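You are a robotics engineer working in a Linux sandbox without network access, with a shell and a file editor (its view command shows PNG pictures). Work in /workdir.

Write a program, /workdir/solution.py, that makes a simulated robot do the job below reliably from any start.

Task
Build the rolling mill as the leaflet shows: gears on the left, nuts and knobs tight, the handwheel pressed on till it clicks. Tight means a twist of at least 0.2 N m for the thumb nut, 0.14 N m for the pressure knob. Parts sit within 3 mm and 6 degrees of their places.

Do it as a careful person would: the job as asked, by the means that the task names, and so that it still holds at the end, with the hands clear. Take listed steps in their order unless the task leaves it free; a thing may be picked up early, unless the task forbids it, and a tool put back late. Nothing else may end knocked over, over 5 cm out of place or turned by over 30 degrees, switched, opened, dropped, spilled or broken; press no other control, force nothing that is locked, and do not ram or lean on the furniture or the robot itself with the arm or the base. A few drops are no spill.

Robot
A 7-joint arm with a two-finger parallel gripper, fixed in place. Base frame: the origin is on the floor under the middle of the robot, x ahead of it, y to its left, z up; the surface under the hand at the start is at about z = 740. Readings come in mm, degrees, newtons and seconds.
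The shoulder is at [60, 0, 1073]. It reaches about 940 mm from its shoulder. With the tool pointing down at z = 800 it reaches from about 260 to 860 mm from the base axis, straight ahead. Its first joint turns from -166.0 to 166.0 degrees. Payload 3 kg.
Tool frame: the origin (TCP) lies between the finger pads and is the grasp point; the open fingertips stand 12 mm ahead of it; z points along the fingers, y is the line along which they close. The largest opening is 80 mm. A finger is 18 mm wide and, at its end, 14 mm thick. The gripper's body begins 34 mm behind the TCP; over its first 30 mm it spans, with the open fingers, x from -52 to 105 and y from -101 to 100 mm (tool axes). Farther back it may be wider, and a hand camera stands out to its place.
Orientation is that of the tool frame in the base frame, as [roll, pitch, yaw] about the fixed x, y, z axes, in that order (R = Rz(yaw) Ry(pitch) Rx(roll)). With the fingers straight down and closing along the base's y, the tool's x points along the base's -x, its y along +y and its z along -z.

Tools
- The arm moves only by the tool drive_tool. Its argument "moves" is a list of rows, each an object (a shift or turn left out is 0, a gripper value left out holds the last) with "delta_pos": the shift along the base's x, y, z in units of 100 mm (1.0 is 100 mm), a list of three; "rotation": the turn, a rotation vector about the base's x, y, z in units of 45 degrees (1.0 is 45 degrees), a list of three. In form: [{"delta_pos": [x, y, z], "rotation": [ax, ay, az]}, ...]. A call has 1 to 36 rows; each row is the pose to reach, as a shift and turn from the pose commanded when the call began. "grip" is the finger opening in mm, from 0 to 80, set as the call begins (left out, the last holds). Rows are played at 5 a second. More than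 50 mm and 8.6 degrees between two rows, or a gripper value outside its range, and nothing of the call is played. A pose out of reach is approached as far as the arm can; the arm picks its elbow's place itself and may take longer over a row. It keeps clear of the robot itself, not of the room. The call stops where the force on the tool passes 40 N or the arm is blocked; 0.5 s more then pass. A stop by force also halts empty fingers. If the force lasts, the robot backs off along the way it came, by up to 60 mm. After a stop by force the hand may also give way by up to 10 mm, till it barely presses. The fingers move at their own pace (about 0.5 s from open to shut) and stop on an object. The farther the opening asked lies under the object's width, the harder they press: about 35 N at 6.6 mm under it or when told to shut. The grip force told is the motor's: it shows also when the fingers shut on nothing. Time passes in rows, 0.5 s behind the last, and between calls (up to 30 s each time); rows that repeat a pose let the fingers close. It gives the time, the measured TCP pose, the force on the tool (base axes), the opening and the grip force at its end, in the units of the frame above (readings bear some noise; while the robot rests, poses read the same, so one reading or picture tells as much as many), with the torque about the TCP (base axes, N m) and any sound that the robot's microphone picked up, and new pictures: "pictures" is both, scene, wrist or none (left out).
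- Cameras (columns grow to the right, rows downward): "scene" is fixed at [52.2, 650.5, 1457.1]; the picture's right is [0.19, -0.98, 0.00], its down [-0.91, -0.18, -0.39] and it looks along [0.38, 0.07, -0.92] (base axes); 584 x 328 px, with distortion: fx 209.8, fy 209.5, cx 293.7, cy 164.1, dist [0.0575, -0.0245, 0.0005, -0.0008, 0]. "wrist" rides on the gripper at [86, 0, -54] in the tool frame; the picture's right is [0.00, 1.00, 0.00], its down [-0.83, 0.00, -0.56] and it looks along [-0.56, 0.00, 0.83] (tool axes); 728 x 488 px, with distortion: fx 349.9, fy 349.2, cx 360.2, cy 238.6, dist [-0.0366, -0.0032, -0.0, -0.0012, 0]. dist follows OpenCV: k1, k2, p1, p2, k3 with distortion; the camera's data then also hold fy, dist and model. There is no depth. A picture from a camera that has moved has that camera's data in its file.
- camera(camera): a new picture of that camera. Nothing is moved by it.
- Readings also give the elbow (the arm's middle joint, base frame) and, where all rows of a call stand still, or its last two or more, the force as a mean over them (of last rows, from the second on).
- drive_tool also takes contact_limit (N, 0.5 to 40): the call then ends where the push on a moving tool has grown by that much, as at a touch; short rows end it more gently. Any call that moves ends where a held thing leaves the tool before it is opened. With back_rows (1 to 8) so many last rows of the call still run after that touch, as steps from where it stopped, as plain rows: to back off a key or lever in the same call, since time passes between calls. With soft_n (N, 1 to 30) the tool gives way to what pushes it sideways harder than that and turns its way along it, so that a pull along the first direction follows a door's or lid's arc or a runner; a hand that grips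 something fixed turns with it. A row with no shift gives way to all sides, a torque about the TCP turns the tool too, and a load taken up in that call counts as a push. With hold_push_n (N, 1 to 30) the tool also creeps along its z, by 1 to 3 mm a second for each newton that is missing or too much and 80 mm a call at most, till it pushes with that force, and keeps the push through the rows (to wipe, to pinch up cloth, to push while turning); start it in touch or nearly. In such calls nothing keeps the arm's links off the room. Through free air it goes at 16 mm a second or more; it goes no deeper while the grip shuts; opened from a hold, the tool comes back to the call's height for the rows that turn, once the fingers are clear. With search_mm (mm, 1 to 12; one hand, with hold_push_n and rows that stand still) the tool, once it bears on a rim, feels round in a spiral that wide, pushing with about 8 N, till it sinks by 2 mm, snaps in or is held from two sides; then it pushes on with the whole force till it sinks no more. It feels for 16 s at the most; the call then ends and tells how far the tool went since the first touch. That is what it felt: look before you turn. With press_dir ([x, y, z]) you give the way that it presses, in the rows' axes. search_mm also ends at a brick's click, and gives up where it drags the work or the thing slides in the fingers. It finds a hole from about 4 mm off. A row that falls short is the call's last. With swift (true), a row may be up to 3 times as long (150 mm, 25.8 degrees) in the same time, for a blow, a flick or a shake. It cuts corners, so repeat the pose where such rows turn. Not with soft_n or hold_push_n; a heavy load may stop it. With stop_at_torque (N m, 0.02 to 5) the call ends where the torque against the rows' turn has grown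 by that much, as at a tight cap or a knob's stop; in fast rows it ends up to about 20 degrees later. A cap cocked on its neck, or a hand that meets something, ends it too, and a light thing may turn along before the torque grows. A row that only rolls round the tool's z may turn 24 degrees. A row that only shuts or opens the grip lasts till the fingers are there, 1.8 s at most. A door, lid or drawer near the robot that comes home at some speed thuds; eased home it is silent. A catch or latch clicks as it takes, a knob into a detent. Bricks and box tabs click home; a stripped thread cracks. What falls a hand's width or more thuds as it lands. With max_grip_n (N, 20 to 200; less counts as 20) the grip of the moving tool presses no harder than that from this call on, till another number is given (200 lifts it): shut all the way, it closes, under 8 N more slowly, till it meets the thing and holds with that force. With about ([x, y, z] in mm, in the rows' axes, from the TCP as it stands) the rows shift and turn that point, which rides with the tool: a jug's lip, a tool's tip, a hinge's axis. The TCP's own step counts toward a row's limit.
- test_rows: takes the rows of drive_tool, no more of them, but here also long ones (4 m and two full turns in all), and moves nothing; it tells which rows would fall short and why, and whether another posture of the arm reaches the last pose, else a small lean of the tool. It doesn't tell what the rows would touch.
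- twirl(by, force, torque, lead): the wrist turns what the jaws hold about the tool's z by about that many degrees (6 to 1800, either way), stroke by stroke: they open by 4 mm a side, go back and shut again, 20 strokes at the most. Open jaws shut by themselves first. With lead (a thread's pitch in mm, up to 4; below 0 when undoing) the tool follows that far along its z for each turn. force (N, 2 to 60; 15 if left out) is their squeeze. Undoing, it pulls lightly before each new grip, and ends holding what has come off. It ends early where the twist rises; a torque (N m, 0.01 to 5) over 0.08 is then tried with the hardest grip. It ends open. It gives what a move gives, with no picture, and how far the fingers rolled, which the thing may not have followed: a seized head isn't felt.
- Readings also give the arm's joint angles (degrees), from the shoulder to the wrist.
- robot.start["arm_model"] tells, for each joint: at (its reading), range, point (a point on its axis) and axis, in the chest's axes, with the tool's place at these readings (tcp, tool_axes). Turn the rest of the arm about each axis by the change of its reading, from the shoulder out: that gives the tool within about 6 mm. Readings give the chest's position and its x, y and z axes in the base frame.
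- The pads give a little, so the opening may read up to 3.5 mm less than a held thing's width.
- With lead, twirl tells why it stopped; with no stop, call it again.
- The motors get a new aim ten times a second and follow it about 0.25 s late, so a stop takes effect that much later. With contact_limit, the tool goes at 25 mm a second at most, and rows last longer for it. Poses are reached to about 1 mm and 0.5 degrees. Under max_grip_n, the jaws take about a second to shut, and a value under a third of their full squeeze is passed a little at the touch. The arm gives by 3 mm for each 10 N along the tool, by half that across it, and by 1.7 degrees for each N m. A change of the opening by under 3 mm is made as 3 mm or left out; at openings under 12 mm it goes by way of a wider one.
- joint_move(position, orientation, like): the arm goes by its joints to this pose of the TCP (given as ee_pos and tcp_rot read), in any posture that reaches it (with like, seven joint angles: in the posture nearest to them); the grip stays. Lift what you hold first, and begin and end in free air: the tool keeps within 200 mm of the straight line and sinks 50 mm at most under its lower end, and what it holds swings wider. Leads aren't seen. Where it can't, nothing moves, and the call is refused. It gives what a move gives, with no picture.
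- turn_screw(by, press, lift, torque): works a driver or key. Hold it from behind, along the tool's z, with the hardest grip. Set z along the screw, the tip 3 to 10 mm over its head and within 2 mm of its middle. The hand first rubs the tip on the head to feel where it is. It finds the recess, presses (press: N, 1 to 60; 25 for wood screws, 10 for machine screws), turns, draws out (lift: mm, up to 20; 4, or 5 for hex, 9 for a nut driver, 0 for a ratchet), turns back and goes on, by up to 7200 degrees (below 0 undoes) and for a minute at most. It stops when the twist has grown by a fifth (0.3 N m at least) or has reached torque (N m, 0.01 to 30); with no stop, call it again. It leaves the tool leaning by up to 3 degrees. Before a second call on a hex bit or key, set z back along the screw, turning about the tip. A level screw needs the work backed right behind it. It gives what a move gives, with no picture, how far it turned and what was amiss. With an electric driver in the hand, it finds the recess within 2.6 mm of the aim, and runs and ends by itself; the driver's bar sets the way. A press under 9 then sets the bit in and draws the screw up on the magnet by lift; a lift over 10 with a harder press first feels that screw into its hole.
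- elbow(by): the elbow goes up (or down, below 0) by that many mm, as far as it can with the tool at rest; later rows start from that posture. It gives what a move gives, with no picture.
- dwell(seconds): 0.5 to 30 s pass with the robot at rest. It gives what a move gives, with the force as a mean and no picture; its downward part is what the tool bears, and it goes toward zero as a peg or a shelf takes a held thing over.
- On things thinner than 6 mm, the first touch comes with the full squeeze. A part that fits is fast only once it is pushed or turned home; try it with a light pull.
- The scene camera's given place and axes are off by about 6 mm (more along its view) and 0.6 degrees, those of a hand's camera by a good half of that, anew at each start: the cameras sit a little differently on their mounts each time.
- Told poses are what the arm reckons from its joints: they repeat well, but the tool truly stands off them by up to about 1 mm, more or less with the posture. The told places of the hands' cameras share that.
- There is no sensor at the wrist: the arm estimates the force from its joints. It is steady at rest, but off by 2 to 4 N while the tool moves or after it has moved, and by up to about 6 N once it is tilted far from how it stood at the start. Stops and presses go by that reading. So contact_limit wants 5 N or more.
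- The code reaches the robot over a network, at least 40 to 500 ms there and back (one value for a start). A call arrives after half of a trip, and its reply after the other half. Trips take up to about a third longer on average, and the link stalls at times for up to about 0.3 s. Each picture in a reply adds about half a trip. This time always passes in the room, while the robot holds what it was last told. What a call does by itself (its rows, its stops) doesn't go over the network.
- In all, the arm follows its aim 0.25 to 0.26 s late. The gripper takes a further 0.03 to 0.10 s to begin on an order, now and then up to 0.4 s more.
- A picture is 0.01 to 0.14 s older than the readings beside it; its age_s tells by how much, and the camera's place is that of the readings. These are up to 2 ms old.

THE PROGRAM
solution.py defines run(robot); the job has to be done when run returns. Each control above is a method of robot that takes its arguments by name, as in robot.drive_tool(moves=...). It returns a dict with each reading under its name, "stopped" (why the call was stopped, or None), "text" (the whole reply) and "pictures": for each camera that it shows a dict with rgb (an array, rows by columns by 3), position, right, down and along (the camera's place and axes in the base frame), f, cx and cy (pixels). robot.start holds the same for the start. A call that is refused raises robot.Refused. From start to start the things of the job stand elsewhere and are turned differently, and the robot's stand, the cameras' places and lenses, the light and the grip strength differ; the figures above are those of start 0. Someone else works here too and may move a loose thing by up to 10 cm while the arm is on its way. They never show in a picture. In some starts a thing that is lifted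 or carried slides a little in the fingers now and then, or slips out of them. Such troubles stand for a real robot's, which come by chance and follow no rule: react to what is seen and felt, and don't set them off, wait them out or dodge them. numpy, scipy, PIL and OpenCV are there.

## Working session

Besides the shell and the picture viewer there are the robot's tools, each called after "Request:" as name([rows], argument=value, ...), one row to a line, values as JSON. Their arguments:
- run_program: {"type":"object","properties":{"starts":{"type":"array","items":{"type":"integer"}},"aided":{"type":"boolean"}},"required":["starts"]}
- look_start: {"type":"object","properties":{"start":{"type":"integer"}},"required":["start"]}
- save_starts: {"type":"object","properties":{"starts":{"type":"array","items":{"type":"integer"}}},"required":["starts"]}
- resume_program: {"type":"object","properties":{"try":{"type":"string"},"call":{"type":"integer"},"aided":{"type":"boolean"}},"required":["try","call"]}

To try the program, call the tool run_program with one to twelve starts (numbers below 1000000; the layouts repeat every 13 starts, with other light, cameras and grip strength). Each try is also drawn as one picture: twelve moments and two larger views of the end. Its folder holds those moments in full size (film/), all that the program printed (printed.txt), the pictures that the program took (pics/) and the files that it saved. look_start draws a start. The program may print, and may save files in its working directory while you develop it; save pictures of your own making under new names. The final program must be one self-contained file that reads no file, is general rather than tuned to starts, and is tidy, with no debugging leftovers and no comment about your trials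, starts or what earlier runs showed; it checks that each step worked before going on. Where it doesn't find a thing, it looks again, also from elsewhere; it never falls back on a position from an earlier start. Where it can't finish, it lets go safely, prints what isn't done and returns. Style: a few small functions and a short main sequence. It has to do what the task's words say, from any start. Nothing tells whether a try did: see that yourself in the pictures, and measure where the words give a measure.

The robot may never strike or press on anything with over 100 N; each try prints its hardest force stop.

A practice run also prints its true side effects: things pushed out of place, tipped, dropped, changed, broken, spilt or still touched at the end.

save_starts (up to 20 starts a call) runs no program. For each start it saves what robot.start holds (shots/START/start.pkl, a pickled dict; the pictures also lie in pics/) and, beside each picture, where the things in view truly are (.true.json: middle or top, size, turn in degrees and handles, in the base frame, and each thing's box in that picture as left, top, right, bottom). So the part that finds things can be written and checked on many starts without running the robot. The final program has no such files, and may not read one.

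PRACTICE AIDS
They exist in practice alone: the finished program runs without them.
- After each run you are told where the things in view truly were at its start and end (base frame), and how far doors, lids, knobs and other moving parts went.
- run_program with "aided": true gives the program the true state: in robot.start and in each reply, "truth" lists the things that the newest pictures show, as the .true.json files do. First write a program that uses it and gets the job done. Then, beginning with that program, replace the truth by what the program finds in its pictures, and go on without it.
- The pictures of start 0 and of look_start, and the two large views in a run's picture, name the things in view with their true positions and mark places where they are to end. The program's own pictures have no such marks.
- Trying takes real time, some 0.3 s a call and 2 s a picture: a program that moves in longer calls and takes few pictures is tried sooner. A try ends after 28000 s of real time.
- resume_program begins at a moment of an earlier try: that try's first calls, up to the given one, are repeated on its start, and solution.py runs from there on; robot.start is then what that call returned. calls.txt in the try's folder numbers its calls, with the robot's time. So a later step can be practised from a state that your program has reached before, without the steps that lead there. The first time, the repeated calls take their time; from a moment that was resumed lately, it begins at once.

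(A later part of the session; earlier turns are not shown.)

```bash
cd /workdir; ls; ls src dev; wc -l src/*; cat src/a_geom.py src/b_parts.py
```

```text
dev
old
pics
runs
shots
solution.py
src
start0
dev:
a.png
b.png
bench15.pkl
bench17.pkl
bench18.pkl
bench19.pkl
bench20.pkl
bench21.pkl
bench22.pkl
c.png
c1.py
c2.py
ch.py
col.pkl
dim.py
e1.py
e2.py
e3.py
e4.py
e5.py
e6.py
e7.py
ed.py
exp_head.py
fake.py
geo.py
h1.py
ik1.py
lay.py
leaf.py
lib.py
lib0.py
lk.py
m1.py
m2.py
mk.sh
mount12.pkl
mount12b.pkl
nd.py
o1.txt
o2.txt
p1.py
p2.py
p3.py
p4.py
pv.py
r1.py
ranks.py
scenes.png
sheet.py
srch.py
t1.py
t2.py
tb.sh
tr.py
trace.py
truth.py
wrists.png
x1.py

src:
a_geom.py
b_parts.py
c_view.py
d_bench.py
e_arm.py
f_ways.py
g_grips.py
h_job.py
  174 src/a_geom.py
   94 src/b_parts.py
  204 src/c_view.py
  217 src/d_bench.py
  203 src/e_arm.py
  228 src/f_ways.py
  241 src/g_grips.py
  204 src/h_job.py
 1565 total
"""Builds the rolling mill: finds the parts with the hand camera, by fitting their shapes to the
pictures, and sets them in the leaflet's order, checking each step by sight and touch."""
import contextlib
import itertools
from collections import Counter, namedtuple
from dataclasses import dataclass
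from functools import cached_property, lru_cache

import cv2
import numpy as np
from scipy.spatial import ConvexHull
from scipy.spatial.transform import Rotation

norm, inv = np.linalg.norm, np.linalg.inv
cv2.setNumThreads(1)


class Trouble(Exception):
    """A step did not go as meant."""


class Stuck(Exception):
    """Trying again will not help."""


# ---------------------------------------------------------------- poses (4 x 4 matrices, mm and degrees)

def pose(axes, place):
    out = np.eye(4)
    out[:3, :3], out[:3, 3] = axes, place
    return out


def shift(x=0.0, y=0.0, z=0.0):
    return pose(np.eye(3), (x, y, z))


def turn(x=0.0, y=0.0, z=0.0):
    return pose(cv2.Rodrigues(np.radians([x, y, z]))[0], (0, 0, 0))


def twist(six):
    return shift(*six[:3]) @ turn(*six[3:])


def moved(frame, points):
    return np.asarray(points, float) @ frame[:3, :3].T + frame[:3, 3]


def rotvec(frame):
    return Rotation.from_matrix(frame[:3, :3]).as_rotvec(degrees=True)


def heading(vector):
    return float(np.degrees(np.arctan2(vector[1], vector[0])))


def unit(vectors):
    return vectors / np.maximum(norm(vectors, axis=-1, keepdims=True), 1e-9)


def angle(a, b):
    return np.degrees(np.arccos(np.clip(np.dot(a, b) / norm(a) / norm(b), -1, 1)))


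def apart(a, b):
    return norm(a[:3, 3] - b[:3, 3])


def askew(a, b):
    return angle(a[:3, 2], b[:3, 2])


# ---------------------------------------------------------------- shapes

class Block:
    """A convex solid between two rings of corners."""

    def __init__(self, low, high, paint, round_=False):
        self.low, self.high, self.paint, self.round = np.array(low, float), np.array(high, float), paint, round_
        self.corners = np.vstack([self.low, self.high])
        self.planes = np.unique(ConvexHull(self.corners).equations.round(6), axis=0)

    def at(self, frame):
        return Block(moved(frame, self.low), moved(frame, self.high), self.paint, self.round)

    def outside(self, points):
        """About how far the points lie outside (below 0 inside)."""
        return (points @ self.planes[:, :3].T + self.planes[:, 3]).max(-1)

    def span(self, points, eye, grow):
        """Where the lines from the points (0) to the eye (1) enter and leave the block."""
        slope = self.planes[:, :3] @ (eye - points).T + 1e-12
        t = (grow - self.planes[:, 3:] - self.planes[:, :3] @ points.T) / slope
        return np.where(slope < 0, t, 0).max(0, initial=0), np.where(slope > 0, t, 1).min(0, initial=1)

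    def edges(self, step):
        """Rows of point, direction and, on a round side, the normal that makes it an outline."""
        flat = np.zeros_like(self.low)
        outward = self.low - self.low.mean(0) + self.high - self.high.mean(0)
        along = unit(self.high - self.low)
        outward = unit(outward - along * (outward * along).sum(1, keepdims=True)) * self.round
        rows = []
        for starts, ends, normals in ((self.low, np.roll(self.low, 1, 0), flat),
                                      (self.high, np.roll(self.high, 1, 0), flat), (self.low, self.high, outward)):
            for a, b, normal in zip(starts, ends, normals):
                count = max(1, int(norm(b - a) / step + 0.37))
                rows += [np.r_[a + (b - a) * (i + 0.5) / count, unit(b - a), normal] for i in range(count)]
        return np.array(rows)

    def skin(self, step):
        """Points all over its faces."""
        spans = zip(self.corners.min(0), self.corners.max(0))
        grid = np.stack(np.meshgrid(*(np.linspace(a, b, int((b - a) / step) + 2) for a, b in spans)), -1).reshape(-1, 3)
        return np.vstack([self.corners, self.edges(step)[:, :3], grid[abs(self.outside(grid) + step / 4) < step / 3]])


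SQUARE = np.array([(-1, -1), (1, -1), (1, 1), (-1, 1)])


def box(paint, width, depth, z0, z1, x=0.0, y=0.0, taper=0.0):
    return Block(*(np.c_[SQUARE * (width / 2 - less, depth / 2 - less) + (x, y), [z] * 4]
                   for z, less in ((z0, 0), (z1, taper))), paint)


def rod(paint, width, z0, z1, x=0.0, y=0.0, taper=0.0):
    angles = np.radians(np.arange(0, 360, 15))
    circle = 1.004 * np.c_[np.cos(angles), np.sin(angles)]
    return Block(*(np.c_[circle * (width / 2 - less) + (x, y), [z] * len(angles)]
                   for z, less in ((z0, 0), (z1, taper))), paint, round_=True)


class Shape:
    """Blocks, less some cuts."""

    def __init__(self, blocks, cuts=(), step=2.0):
        self.blocks, self.cuts, self.step = list(blocks), list(cuts), step
        self.corners = np.vstack([block.corners for block in self.blocks])
        self.middle, self.half = (self.corners.max(0) + self.corners.min(0)) / 2, np.ptp(self.corners, axis=0) / 2
        self.paints, self.face = {block.paint for block in self.blocks}, 4 * np.sort(self.half)[:2].prod()

    @cached_property
    def skin(self):
        return np.vstack([block.skin(2.5 * self.step) for block in self.blocks])

    @cached_property
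    def edges(self):
        """The blocks' edge rows that are true edges of the whole."""
        rows = np.vstack([block.edges(self.step) for block in self.blocks + self.cuts])
        points, along = rows[:, :3], rows[:, 3:6]
        across = unit(np.cross(along, (0.31, 0.53, 0.79)))
        angles = np.radians(np.arange(0, 360, 15))[:, None, None]
        ring = points + 0.4 * (np.cos(angles) * across + np.sin(angles) * np.cross(along, across))
        solid = np.any([block.outside(ring) < 0 for block in self.blocks], 0)
        filled = (solid & np.all([cut.outside(ring) > 0 for cut in self.cuts], 0)).sum(0)
        return rows[(filled > 0) & (filled < 23) & ((abs(filled - 12) > 1) | rows[:, 6:].any(1))]

    def hides(self, points, eye, grow=-0.15):
        hidden = np.zeros(len(points), bool)
        tunnels = [cut.span(points, eye, -grow) for cut in self.cuts]
        for block in self.blocks:
            enter, leave = block.span(points, eye, grow)
            hidden |= (enter < leave) & np.all([(a > enter) | (b < leave) for a, b in tunnels], 0)
        return hidden

    def seen_from(self, eye):
        """The edge rows that show from the eye (in the shape's own frame)."""
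        rows = self.edges[abs((unit(eye - self.edges[:, :3]) * self.edges[:, 6:]).sum(1)) < 0.131]
        return rows[~self.hides(rows[:, :3], eye)]

    def room(self, points, limit):
        """The least gap to the points (below 0 where they lie inside), or the limit if that is less."""
        points = points[(abs(points - self.middle) - self.half).max(1) < limit]
        return min(block.outside(points).min(initial=limit) for block in self.blocks)


# ---------------------------------------------------------------- the mill and its parts
# The mill's frame: origin under the middle of its plate, x to the right, y to the back, z up.

TABLE = 740.0
SIDE, POST_Y, SILL, POST_TOP, STUD_TOP = 47.5, 26.5, 26.0, 105.5, 134.0
WOOD, BRASS, BLACK, STEEL, RED, GREEN, PINE, PAPER = range(8)
LYING = turn(y=90)


def mill_shape():
    blocks = [box(GREEN, 150, 119.5, 0, 12), box(PAPER, 50, 14.5, 12, 12.5, 0, -48.2)]
    for x in (-SIDE, SIDE):
        blocks += [box(GREEN, 18, 2 * POST_Y, 12, SILL - 2, x), rod(STEEL, 7.6, POST_TOP, STUD_TOP, x, POST_Y * np.sign(x))]
        for y in (-POST_Y, POST_Y):
            blocks += [box(GREEN, 18, 20, 12, POST_TOP - 3, x, y), box(GREEN, 18, 20, POST_TOP - 3, POST_TOP, x, y, 2.8)]
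    return Shape(blocks, step=3)


def bearing_shape(paint, height, grooves, *more):
    blocks = [box(paint, 25, 32, 0, height), *(box(paint, 2.8, 40, 0, height, x) for x in (-11.1, 11.1)), *more]
    return Shape(blocks, [rod(paint, 14, -12.5, 12.5).at(shift(z=z) @ LYING) for z in grooves], step=1.5)


def roller_shape(*shaft):
    blocks = [rod(STEEL, 32, -32.2, 32.2), rod(STEEL, 32, 32.2, 34.2, taper=2), rod(STEEL, 32, -32.2, -34.2, taper=2),
              rod(BLACK, 35.5, -72, -63.4), rod(STEEL, 12.8, -63.4, -34.2), *shaft]
    return Shape(block.at(LYING) for block in blocks)


SHAPES = {
    "mill": mill_shape(),
    "short": bearing_shape(BRASS, 18, [18]),
    "tall": bearing_shape(BRASS, 33, [0, 33]),
    "black": bearing_shape(BLACK, 18, [0], rod(STEEL, 14, 18, 28)),
    "grooved": roller_shape(rod(STEEL, 12.8, 34.2, 59)),
    "plain": roller_shape(rod(STEEL, 12.8, 34.2, 66), rod(STEEL, 9.6, 66, 83.5)),
    "bridge": Shape([box(GREEN, 124, 73, 0, 12), box(GREEN, 35.5, 13, 12, 31.5)],
                    [rod(BLACK, d, 0, 12, s * SIDE, s * y) for s in (-1, 1) for d, y in ((9, POST_Y), (10.4, 0))]),
    "nut": Shape([rod(BRASS, 24.8, 3, 14.3), rod(BRASS, 16, 0, 3)], [rod(BRASS, 7.5, 0, 14.3)], step=1.5),
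    "knob": Shape([rod(BLACK, 32.6, -12.6, 0), rod(STEEL, 10, -36, -12.6), rod(STEEL, 16, -39, -36),
                   rod(STEEL, 9.2, -46, -39), rod(STEEL, 9.2, -46, -51.2, taper=1)], step=1.5),
    "wheel": Shape([rod(RED, 82.5, 3, 9.5), *(rod(RED, 82.5, *span, taper=3) for span in ((3, 0), (9.5, 12.5))), rod(RED, 23.6, 12.5, 35.6)]),
    "holder": Shape([box(PINE, 45, 120, 0, 16)], [rod(BLACK, 11.3, 0, 16, 0, y) for y in (-35, 35)]),
    "rest": Shape([box(PINE, 56, 130, 0, 7.6)]),
}
NAMES = dict(mill="mill's base", short="short bearing", tall="tall bearing", black="black bearing", bridge="bridge",
             grooved="grooved roller", plain="plain roller", nut="thumb nut", knob="pressure knob", wheel="handwheel",
             holder="screw holder", rest="roller rest")
COUNTS = Counter(mill=1, short=2, tall=2, black=2, grooved=1, plain=1, bridge=1, nut=2, knob=2, wheel=1, holder=1, rest=1)
LOOKALIKES = [(["mill"], [GREEN]), (["bridge"], [GREEN]), (["wheel"], [RED]), (["grooved", "plain"], [STEEL, BLACK]),
              (["holder", "rest"], [PINE]), (["short", "tall", "nut"], [BRASS]), (["black", "knob"], [STEEL, BLACK])]


def leaflet_shape(width):
    """A tent; the origin lies at the middle of its front foot."""
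    return Shape([Block(*([(x, 0, 0), (x, 193, 270), (x, 386, 0)] for x in (-width / 2, width / 2)), PAPER)], step=5)


@lru_cache
def finger_shape(gap):
    def ring(side, half_width, inner, outer, z):
        return [(x * half_width, side * (gap / 2 + y), z) for x, y in ((-1, inner), (1, inner), (1, outer), (-1, outer))]

    return Shape(block for s in (-1, 1) for block in (Block(ring(s, 9, 0, 14, 12), ring(s, 9, 0, 16, -8), BLACK),
                                                      Block(ring(s, 9, 2, 16, -8), ring(s, 11, 10, 30, -34), PAPER)))


def resting(kind, tilt):
    """The kind's pose when it lies so tilted on the floor of the frame, with its middle over the origin."""
    shape = SHAPES[kind]
    x, y, _ = moved(tilt, shape.middle)
    return shift(-x, -y, -moved(tilt, shape.corners)[:, 2].min()) @ tilt


# The ways that each kind can lie, the handiest first, and after how many degrees each way looks the same again.
UPRIGHT, ON_END, OVER = np.eye(4), turn(x=90), turn(x=180)
BEARING_RESTS = [(UPRIGHT, 180), (ON_END, 360), (LYING, 360), (OVER, 180)]
RESTS = {
    "mill": [(UPRIGHT, 360)], "holder": [(UPRIGHT, 180)], "rest": [(UPRIGHT, 180)], "bridge": [(UPRIGHT, 180)],
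    "grooved": [(UPRIGHT, 360)], "plain": [(UPRIGHT, 360)],
    "short": BEARING_RESTS, "tall": BEARING_RESTS[:3], "black": BEARING_RESTS,
    "nut": [(UPRIGHT, 1), (LYING, 360), (OVER, 1)],
    "knob": [(UPRIGHT, 1), (turn(y=72), 360), (turn(y=95), 360), (OVER, 1)],
    "wheel": [(UPRIGHT, 1), (LYING, 360), (turn(y=141), 360)],
}
PROPPED = dict(grooved=6.0, plain=6.0, knob=4.3)  # how high the rest and the holder carry an upright part

# The turns that leave each kind as it was.
HALF_TURNS, SPINS = [UPRIGHT, turn(z=180)], [turn(z=by) for by in range(0, 360, 15)]
ROLLS = [turn(x=by) for by in range(0, 360, 4)]
ALIKE = dict(short=HALF_TURNS, black=HALF_TURNS, bridge=HALF_TURNS, nut=SPINS, knob=SPINS, wheel=SPINS,
             tall=HALF_TURNS + [shift(z=33) @ OVER @ half for half in HALF_TURNS], grooved=ROLLS, plain=ROLLS)
```

```bash
cd /workdir; cat src/c_view.py src/d_bench.py
```

```text
# ---------------------------------------------------------------- pictures, and fitting shapes to them

def paint_tests(rgb):
    """For each paint and pixel, how well the colour fits (0 to 200, 100 is the border), judged against the table's wood."""
    red, green, blue = np.log(cv2.GaussianBlur(rgb, (0, 0), 0.8) + 3).transpose(2, 0, 1)
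    warm, yellow = red - green, green - blue
    wood = (abs(warm - 0.35) < 0.2) & (abs(yellow - 0.42) < 0.22)
    warm, yellow = warm - np.median(np.r_[warm[wood], 0.35]), yellow - np.median(np.r_[yellow[wood], 0.42])
    lime = 0.3 * yellow - warm
    weight = ((abs(lime) < 0.05) & (abs(yellow) < 0.15)) * np.exp(green) + 0.01
    light = green - cv2.blur(weight * green, (61, 61)) / cv2.blur(weight, (61, 61))
    tests = np.zeros((8,) + light.shape, np.float32)
    tests[WOOD] = np.minimum(2 - abs(lime) / 0.03, 2.5 - abs(yellow) / 0.08)
    tests[GREEN] = (-warm - 0.37) / 0.06
    tests[RED] = (warm - np.minimum(0.7 * yellow, 0.4 * yellow) - 0.17) / 0.08
    tests[BRASS] = np.minimum((yellow - 0.2) / 0.1, (lime - 0.04) / 0.04)
    tests[PINE] = np.minimum((lime - 0.065) / 0.03, 2.5 - abs(yellow - 0.06) / 0.08)
    pale = -tests[[GREEN, RED, BRASS]].max(0)
    tests[STEEL] = np.minimum((-yellow - 0.15) / 0.08, pale)
    tests[BLACK] = np.minimum(np.maximum(np.minimum(tests[STEEL], (0.2 - light) / 0.3), (-light - 0.7) / 0.2), pale)
    tests[PAPER] = np.minimum(tests[STEEL], light / 0.2)
    tests[BRASS] = np.maximum(tests[BRASS], np.minimum((light - 0.7) / 0.15, (yellow + 0.3) / 0.1))
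    return np.uint8(100 + 100 * tests.clip(-1, 1))


def window(image, corner, shape):
    """A piece of an image, filled with 0 beyond its border."""
    return cv2.warpAffine(image, np.c_[np.eye(2), -np.asarray(corner)], shape[::-1], flags=cv2.INTER_NEAREST)


def grown(mask, by):
    return cv2.dilate(mask.astype(np.uint8), np.ones((2 * by + 1,) * 2)) > 0


def patches(mask, least):
    """The connected patches of a mask, largest first, each as its pixels (column, row)."""
    _, labels, stats, _ = cv2.connectedComponentsWithStats(cv2.medianBlur(mask.astype(np.uint8), 3))
    order = 1 + np.argsort(-stats[1:, 4])
    return [np.argwhere(labels == i)[:, ::-1] for i in order if stats[i, 4] >= least]


class View:
    """A picture of the hand camera. `mount` corrects the camera's told place on the hand."""

    def __init__(self, picture, mount, tool, gap):
        rgb = np.asarray(picture["rgb"], np.float32)
        self.tone, self.tests = np.uint8(cv2.GaussianBlur(np.sqrt(rgb + 4) * 15.8, (0, 0), 0.7)), paint_tests(rgb)
        axes = np.array([picture["right"], picture["down"], picture["along"]]).T
        self.told = pose(Rotation.from_matrix(axes).as_matrix(), picture["position"])
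        self.focal = np.array([picture["f"], picture.get("fy", picture["f"])])
        self.centre = np.array([picture["cx"], picture["cy"]])
        self.lens = np.array(picture.get("dist", np.zeros(5)), float)
        self.mount, self.size, self.fingers = mount, rgb.shape[:2], (finger_shape(round(gap)), tool)
        self.clear = ~grown(self.painted(*self.fingers) > 0, 6)
        self.forget()

    @property
    def frame(self):
        return self.told @ self.mount

    @property
    def eye(self):
        return self.frame[:3, 3]

    def pixels(self, points):
        local = (points - self.eye) @ self.frame[:3, :3]
        x, y = (np.clip(local[..., i] / np.maximum(local[..., 2], 1e-3), -1.6, 1.6) for i in (0, 1))
        k1, k2, p1, p2, k3 = self.lens
        r = x * x + y * y
        radial = 1 + r * (k1 + r * (k2 + r * k3))
        return self.centre + self.focal * np.stack([x * radial + 2 * p1 * x * y + p2 * (r + 2 * x * x),
                                                    y * radial + p1 * (r + 2 * y * y) + 2 * p2 * x * y], -1)

    def ground(self, pixels, height=TABLE):
        """Where the pixels' rays come down to the height."""
        flat = cv2.undistortPoints(((pixels - self.centre) / self.focal).reshape(-1, 1, 2), np.eye(3), self.lens)[:, 0]
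        rays = np.c_[flat, np.ones(len(flat))] @ self.frame[:3, :3].T
        return self.eye + rays * (height - self.eye[2]) / np.minimum(rays[:, 2:], -1e-3)

    def marks(self, shape, frame):
        """The shape's edge rows that lie in the picture and behind nothing known."""
        rows = shape.seen_from(moved(inv(frame), self.eye))
        points = moved(frame, rows[:, :3])
        uv = self.pixels(points)
        shown = np.all((uv > 8) & (uv < np.array(self.size[::-1]) - 8), -1)
        for screen, local, low, high in self.screens:
            near = shown & np.all((uv > low) & (uv < high), -1)
            if near.any():
                shown[near] = ~screen.hides(moved(local, points[near]), moved(local, self.eye), 0.3)
        return rows[shown]

    def outline(self, shape, frame):
        """The corner of a window round the shape, and the shape's paint at each of its pixels."""
        uv = self.pixels(moved(frame, shape.corners))
        corner, eye = np.floor(uv.min(0)), moved(inv(frame), self.eye)
        paints = np.zeros(np.int32(uv.max(0) - corner + 2)[::-1], np.uint8)
        rings = np.split((uv - corner) * 8, np.cumsum([len(block.corners) for block in shape.blocks]))
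        for block, ring in sorted(zip(shape.blocks, rings), key=lambda pair: -pair[0].outside(eye)):
            ring = ring - 5 * unit(ring - ring.mean(0))  # the fill runs over by half a pixel
            cv2.fillConvexPoly(paints, cv2.convexHull(np.int32(ring + 0.5)), block.paint, shift=3)
        return corner, paints

    def painted(self, shape, frame):
        corner, paints = self.outline(shape, frame)
        return window(paints, -corner, self.size)

    def forget(self, table=None, leaflet=None):
        """Starts over with no thing known. Only pixels of the table count, and not those of the leaflet."""
        self.screens, self.counts = [], np.uint8(self.clear)
        self.claim(*self.fingers)
        if table:
            rows, columns = np.mgrid[1.5:self.size[0]:4, 1.5:self.size[1]:4]
            spots = self.ground(np.c_[columns.ravel(), rows.ravel()])
            free = table.outside(spots) < 0
            if leaflet:
                free &= ~leaflet.shape.hides(moved(inv(leaflet.frame), spots), moved(inv(leaflet.frame), self.eye), 3)
            self.counts &= cv2.resize(np.uint8(free).reshape(rows.shape), self.size[::-1], interpolation=cv2.INTER_NEAREST)

    def claim(self, shape, frame):
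        """Puts a known thing in the picture: it hides what is behind it, and its pixels speak for no other."""
        corner, paints = self.outline(shape, frame)
        self.screens.append((shape, inv(frame), corner - 2, corner + paints.shape[::-1] + 2))
        corner, paints = corner - 3, np.pad(paints, 3)
        own = [grown(paints == paint, 2) & grown(window(self.tests[paint], corner, paints.shape) > 100, 1) for paint in shape.paints]
        self.counts &= 1 - window(np.uint8(np.any(own, 0)), -corner, self.size)

    def unclaimed(self, paints):
        return (self.tests[list(paints)].max(0) > 140) & (self.counts > 0)

    def cover(self, shape, frame, reach=0):
        """Slides the shape level, by up to `reach` pixels, to where most of its paints show. Gives that pose,
        the area that speaks for it less the area against it, and the area that counts (square mm)."""
        corner, paints = self.outline(shape, frame)
        size, middle = tuple(np.add(paints.shape, 2 * reach)), moved(frame, shape.middle)
        counts = window(self.counts, corner - reach, size)
        wood, *tests = (np.float32(window(self.tests[paint], corner - reach, size)) / 100 - 1 for paint in (WOOD, *shape.paints))
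        gains = sum(cv2.matchTemplate(np.maximum(test, np.minimum(-wood, 0.2)) * counts, np.float32(paints == paint), cv2.TM_CCORR)
                    for paint, test in zip(shape.paints, tests))
        _, gain, _, best = cv2.minMaxLoc(gains)
        area = window(counts, best, paints.shape)[paints > 0].sum()
        scale = (moved(inv(self.frame), middle)[2] / self.focal[0]) ** 2
        way = self.ground(self.pixels(middle) + best - reach, middle[2])[0] - middle if reach else np.zeros(3)
        return shift(*way) @ frame, gain * scale, area * scale

    def match(self, rows, frame, blur):
        """For each edge row: its normal in the picture, where along that the picture has an edge
        (blur in pixels), and how sure that edge is (0 to 1)."""
        if len(rows) == 0:
            return np.zeros((0, 2)), np.zeros(0), np.zeros(0)
        uv = self.pixels(moved(frame, rows[:, :3]))
        along = unit(self.pixels(moved(frame, rows[:, :3] + 0.2 * rows[:, 3:6])) - uv)
        normal, steps = along[:, ::-1] * (1, -1), np.arange(-2.5 * blur - 2, 2.5 * blur + 2.01, 0.5)
        lines = [np.float32((uv + side * along)[:, None] + normal[:, None] * steps[:, None]) for side in (-1.5, 0, 1.5)]
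        profile = np.mean([cv2.remap(self.tone, line, None, cv2.INTER_CUBIC, None, cv2.BORDER_REPLICATE) for line in lines], 0)
        slope = norm(profile[:, 2:] - profile[:, :-2], axis=-1)
        before, here, after = slope[:, :-2], slope[:, 1:-1], slope[:, 2:]
        offset = steps[2:-2] + 0.25 * ((after - before) / np.maximum(2 * here - before - after, 1e-3)).clip(-1, 1)
        pull = ((here >= before) & (here > after)) * here ** 2 / (here ** 2 + 40) * np.exp(-0.5 * (offset / blur) ** 2)
        weight = pull * np.sqrt(here)
        target = (uv * normal).sum(1) + (weight * offset).sum(1) / np.maximum(weight.sum(1), 1e-9)
        return normal, target, pull.max(1)


ANY_WAY = np.eye(6)
LEVEL = ANY_WAY[[0, 1, 5]]


def fit(views, shape, frame, ways, axes=np.eye(4), blurs=(3, 2, 1.5, 1, 1), calibrate=False):
    """Moves a shape onto the edges in the views, by the `ways` (shifts along and turns about the axes, through
    the shape's middle); `calibrate` also frees the camera's mount."""
    for count, blur in enumerate(blurs):
        if count % 3 == 0:
            marks = [view.marks(shape, frame) for view in views]
        pivot = pose(axes[:3, :3], moved(frame, shape.middle))
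        nudged = [pivot @ twist(0.01 * way) @ inv(pivot) @ frame for way in ways]
        rows, misses, weights = [], [], []
        for view, seen in zip(views, marks):
            normal, target, sure = view.match(seen, frame, blur)
            cases = [frame, *nudged, *(view.frame @ twist(-0.01 * way) @ inv(view.frame) @ frame for way in ANY_WAY if calibrate)]
            across = (view.pixels(np.array([moved(each, seen[:, :3]) for each in cases])) * normal).sum(-1)
            rows.append((across[1:] - across[0]).T / 0.01)
            misses.append(target - across[0])
            weights.append(sure)
        rows, misses, weights = np.vstack(rows), np.concatenate(misses), np.concatenate(weights)
        step = np.linalg.solve((rows.T * weights) @ rows + 0.5 * np.eye(rows.shape[1]), (rows.T * weights) @ misses)
        frame = pivot @ twist(step[:len(ways)] @ ways) @ inv(pivot) @ frame
        if calibrate:
            mount = views[0].mount @ twist(step[len(ways):])
            for view in views:
                view.mount = mount
    return frame


Verdict = namedtuple("Verdict", "merit paint edges area")


def judge(views, shape, frame):
    """How well a pose explains the views: a merit to rank poses by, the shares of its paint and of its edges
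    that show as they should, and the area that was looked at."""
    gain, area = np.sum([view.cover(shape, frame)[1:] for view in views], 0)
    sure = np.concatenate([view.match(view.marks(shape, frame), frame, 1)[2] for view in views])
    return Verdict(gain + 6 * shape.step * (sure - 0.35).sum(), gain / (area + 1), sure.sum() / (len(sure) + 5), area)


# ---------------------------------------------------------------- what stands on the table

@dataclass(eq=False)
class Thing:
    kind: str
    frame: np.ndarray
    shape: Shape
    loose: bool = True

    @property
    def middle(self):
        return moved(self.frame, self.shape.middle)

    @property
    def rank(self):
        """The number of the way that it lies in its kind's list."""
        return int(np.argmin([angle(abs(tilt[2, :3]) * (1, 1, np.sign(tilt[2, 2])), self.up) for tilt, _ in RESTS[self.kind]]))

    @property
    def up(self):
        """Which way is up in its own frame, as far as that tells the ways to lie apart."""
        x, y, z = self.frame[2, :3]
        if ALIKE.get(self.kind) is SPINS:
            return np.array([np.hypot(x, y), 0, z])
        return np.array([abs(x), abs(y), abs(z) if self.kind == "tall" else z])

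    @property
    def perched(self):
        return moved(self.frame, self.shape.corners)[:, 2].min() > TABLE + 8

    def meets(self, other):
        return any(a.shape.room(moved(inv(a.frame), b.middle[None]), 4) < 4 for a, b in ((self, other), (other, self)))


def floor_plan(views, test):
    """The outline of the largest patch at the table's height that passes a test of how often it looks
    like wood and like paper; None if there is none."""
    axis = np.arange(-1300.0, 1300, 5)
    grid, votes = np.stack(np.meshgrid(axis, axis, TABLE), -1)[:, :, 0], 0
    for view in views:
        marks = np.dstack([view.tests[WOOD] > 130, grown(view.tests[PAPER] > 130, 1), view.clear]) & view.clear[..., None]
        votes += cv2.remap(np.uint8(marks), np.float32(view.pixels(grid)), None, cv2.INTER_NEAREST)
    found = patches(test(*(votes[..., i] / (votes[..., 2] + 0.1) for i in (0, 1)), grid), 400)
    if found:
        spots = grid[found[0][:, 1], found[0][:, 0]]
        return spots[ConvexHull(spots[:, :2]).vertices]
    return None


def find_table(views):
    rim = floor_plan(views, lambda wood, paper, grid: wood > 0.55)
    if rim is None:
        raise Trouble("the table does not show")
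    rim = cv2.approxPolyDP(np.float32(rim[:, :2]), 5, True)[:, 0]
    return Block(*(np.c_[rim, [z] * len(rim)] for z in (0, 2000)), WOOD)


def find_leaflet(views, table, mill):
    """Finds the leaflet by its foot: the longest straight border of its paper on the side of the mill."""
    rim = floor_plan(views, lambda wood, paper, grid: (paper > 0.4) & (wood < 0.15) & (table.outside(grid) < -15))
    if rim is None:
        return None
    feet = []
    for yaw in heading(mill.frame[:, 0]) + np.arange(-45, 45.0):
        local = moved(turn(z=-yaw), rim)
        depth = local[:, 1] - local[:, 1].min()
        along = local[depth < 14, 0]
        foot = turn(z=yaw) @ shift((along.min() + along.max()) / 2, local[:, 1].min(), TABLE)
        feet.append((np.ptp(along) - 4 * depth[depth < 14].max(), np.ptp(along), foot))
    _, width, foot = max(feet, key=lambda each: each[0])
    return Thing("leaflet", foot, leaflet_shape(width + 12), loose=False)


def showing_views(views, point):
    """The nearest views in which the point lies well inside the picture and off the fingers."""
    showing = [view for view in views if window(np.uint8(view.clear), view.pixels(point) - 12, (25, 25)).all()]
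    return sorted(showing, key=lambda view: norm(view.eye - point))[:4]


def crossing(views, view, patch, paints):
    """The point on the ray through a patch at which the other views show its paints, too."""
    points = np.vstack([view.ground(patch.mean(0), height) for height in TABLE + np.arange(0, 170, 2)])
    votes = sum(cv2.remap(cv2.blur(np.float32(other.unclaimed(paints)), (21, 21)), np.float32(other.pixels(points))[None], None,
                          cv2.INTER_LINEAR)[0] for other in views if angle(other.eye - points[0], view.eye - points[0]) > 15)
    return np.average(points, 0, (votes + np.full(len(points), 1e-3)) ** 4)


def guesses(view, kind, patch, height=None):
    """For each way that the kind can lie, on the table or with its middle at a height, the poses that cover the patch best."""
    shape, reach = SHAPES[kind], int(np.ptp(patch, axis=0).max() / 3) + 4
    for tilt, period in RESTS[kind]:
        rest = shift(z=TABLE + PROPPED.get(kind, 0) * (tilt is UPRIGHT)) @ resting(kind, tilt)
        rest = shift(z=height - moved(rest, shape.middle)[2]) @ rest if height else rest
        spot = view.ground(patch.mean(0), moved(rest, shape.middle)[2])[0]
        tries = [view.cover(shape, shift(*spot[:2]) @ turn(z=yaw) @ rest, reach) for yaw in range(0, period, 15)]
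        for frame, gain, area in sorted(tries, key=lambda each: -each[1])[:3]:
            if gain > 0.35 * area > 0:
                yield Thing(kind, frame, shape)


def refit(views, thing, freely=True):
    """Fits a thing level, and then freely if that makes a clear difference for the better; gives the verdict."""
    rough = (6, 5, 4) if thing.shape.half.max() > 50 or thing.perched else ()
    ways = ANY_WAY[[0, 1, 2, 5]] if thing.perched and len(views) > 1 else LEVEL
    thing.frame = fit(views, thing.shape, thing.frame, ways, blurs=rough + (3, 2, 1.5, 1, 1))
    verdict = judge(views, thing.shape, thing.frame)
    if freely and len(views) > 1:
        frame = fit(views, thing.shape, thing.frame, ANY_WAY, blurs=rough + (3, 2, 1.5, 1, 1))
        better = judge(views, thing.shape, frame)
        differs = abs(frame - thing.frame)[2, 3] > 2.5 or askew(frame, thing.frame) > 6 or thing.perched
        if better.merit > 1.08 * abs(verdict.merit) and differs:
            thing.frame, verdict = frame, better
    return verdict


def borne_out(thing, verdict):
    return verdict.paint > 0.5 and verdict.edges > 0.42 and verdict.area > 0.5 * thing.shape.face


def explain(views, rivals):
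    """The one of the rival guesses that the views bear out best, or None. Tumbled parts need more to speak for them."""
    def odds(thing):
        return 1 if thing.rank <= (thing.kind == "knob") else 0.88

    views = showing_views(views, np.median([thing.middle for thing in rivals], 0)) if rivals else []
    if not views:
        return None
    rivals.sort(key=lambda thing: -odds(thing) * sum(view.cover(thing.shape, thing.frame, 3)[1] for view in views))
    rivals = sorted(rivals[:8], key=lambda thing: -odds(thing) * refit(views, thing, False).merit)
    twins = [Thing(kind, rivals[0].frame, SHAPES[kind]) for kind in lookalikes(rivals[0].kind) if kind != rivals[0].kind]
    verdict, thing = max(((refit(views, thing), thing) for thing in rivals[:3] + twins), key=lambda each: each[0].merit * odds(each[1]))
    return thing if borne_out(thing, verdict) else None


def lookalikes(kind):
    return next(kinds for kinds, _ in LOOKALIKES if kind in kinds)


class Bench:
    """The table and the things known to be on it."""

    def __init__(self):
        self.table, self.things, self.fallen = None, [], False

    def all(self, kind):
        return [thing for thing in self.things if thing.kind == kind]

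    def one(self, kind):
        return next(iter(self.all(kind)), None)

    def loose(self, *kinds):
        return [thing for thing in self.things if thing.loose and (thing.kind in kinds or not kinds)]

    def missing(self):
        return list(COUNTS - Counter(thing.kind for thing in self.things))

    def drop(self, *things):
        self.things = [thing for thing in self.things if thing not in things]

    def prepare(self, views, *skipped):
        for view in views:
            view.forget(self.table, self.one("leaflet"))
            for thing in self.things:
                if thing not in skipped and thing.kind != "leaflet":
                    view.claim(thing.shape, thing.frame)

    def note_leaflet(self, views):
        self.drop(self.one("leaflet"))
        self.things += filter(None, [find_leaflet(views, self.table, self.one("mill"))])

    def identify(self, views, view, patch, kinds, paints):
        """What a patch shows, be it on the mill or on the table; or None."""
        mill, heights = self.one("mill"), [None]
        if mill and self.fallen:
            point = crossing(views, view, patch, paints)
            if (abs(moved(inv(mill.frame), point)[:2]) < mill.shape.half[:2] + 15).all():
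                heights.insert(0, point[2])
        found = (explain(views, [guess for kind in kinds for guess in guesses(view, kind, patch, height)]) for height in heights)
        return next((thing for thing in found if thing and not any(thing.meets(other) for other in self.things)), None)

    def search(self, views, wanted=tuple(COUNTS)):
        """Looks for those of the wanted kinds that are missing: the large ones first, and first in patches that show whole."""
        self.prepare(views)
        for (kinds, paints), whole, view in itertools.product(LOOKALIKES, (True, False), views):
            if not set(kinds) & set(wanted) & set(self.missing()):
                continue
            least = 0.25 * min(SHAPES[kind].face for kind in kinds) * (view.focal[0] / (view.eye[2] - TABLE)) ** 2
            border = grown(np.pad(~view.clear[1:-1, 1:-1], 1, constant_values=True), 3)
            for patch in patches(view.unclaimed(paints), least):
                thing = border[patch[:, 1], patch[:, 0]].any() != whole and self.identify(views, view, patch, kinds, paints)
                if thing:
                    self.things.append(thing)
                    for each in views:
                        each.claim(thing.shape, thing.frame)

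    def update(self, views):
        """Drops the loose things that the views show to be gone, and looks for what is missing."""
        self.prepare(views, *self.loose("rest", "holder", *ALIKE))
        for thing in self.loose():
            showing = showing_views(views, thing.middle)
            if showing and thing.kind != "rest":
                verdict = judge(showing, thing.shape, thing.frame)
                if verdict.area > 0.7 * thing.shape.face and verdict.paint < 0.3:
                    self.drop(thing)
        self.search(views)

    def review(self, views, thing):
        """Decides afresh what stands in a thing's place, and how; gives that, or None."""
        self.drop(thing)
        self.prepare(views)
        skin, height = moved(thing.frame, thing.shape.skin), thing.perched and thing.middle[2]
        rivals = [guess for view in views for kind in lookalikes(thing.kind) for guess in guesses(view, kind, view.pixels(skin), height)]
        found = explain(views, [thing] + rivals)
        self.things += filter(None, [found])
        return found
```

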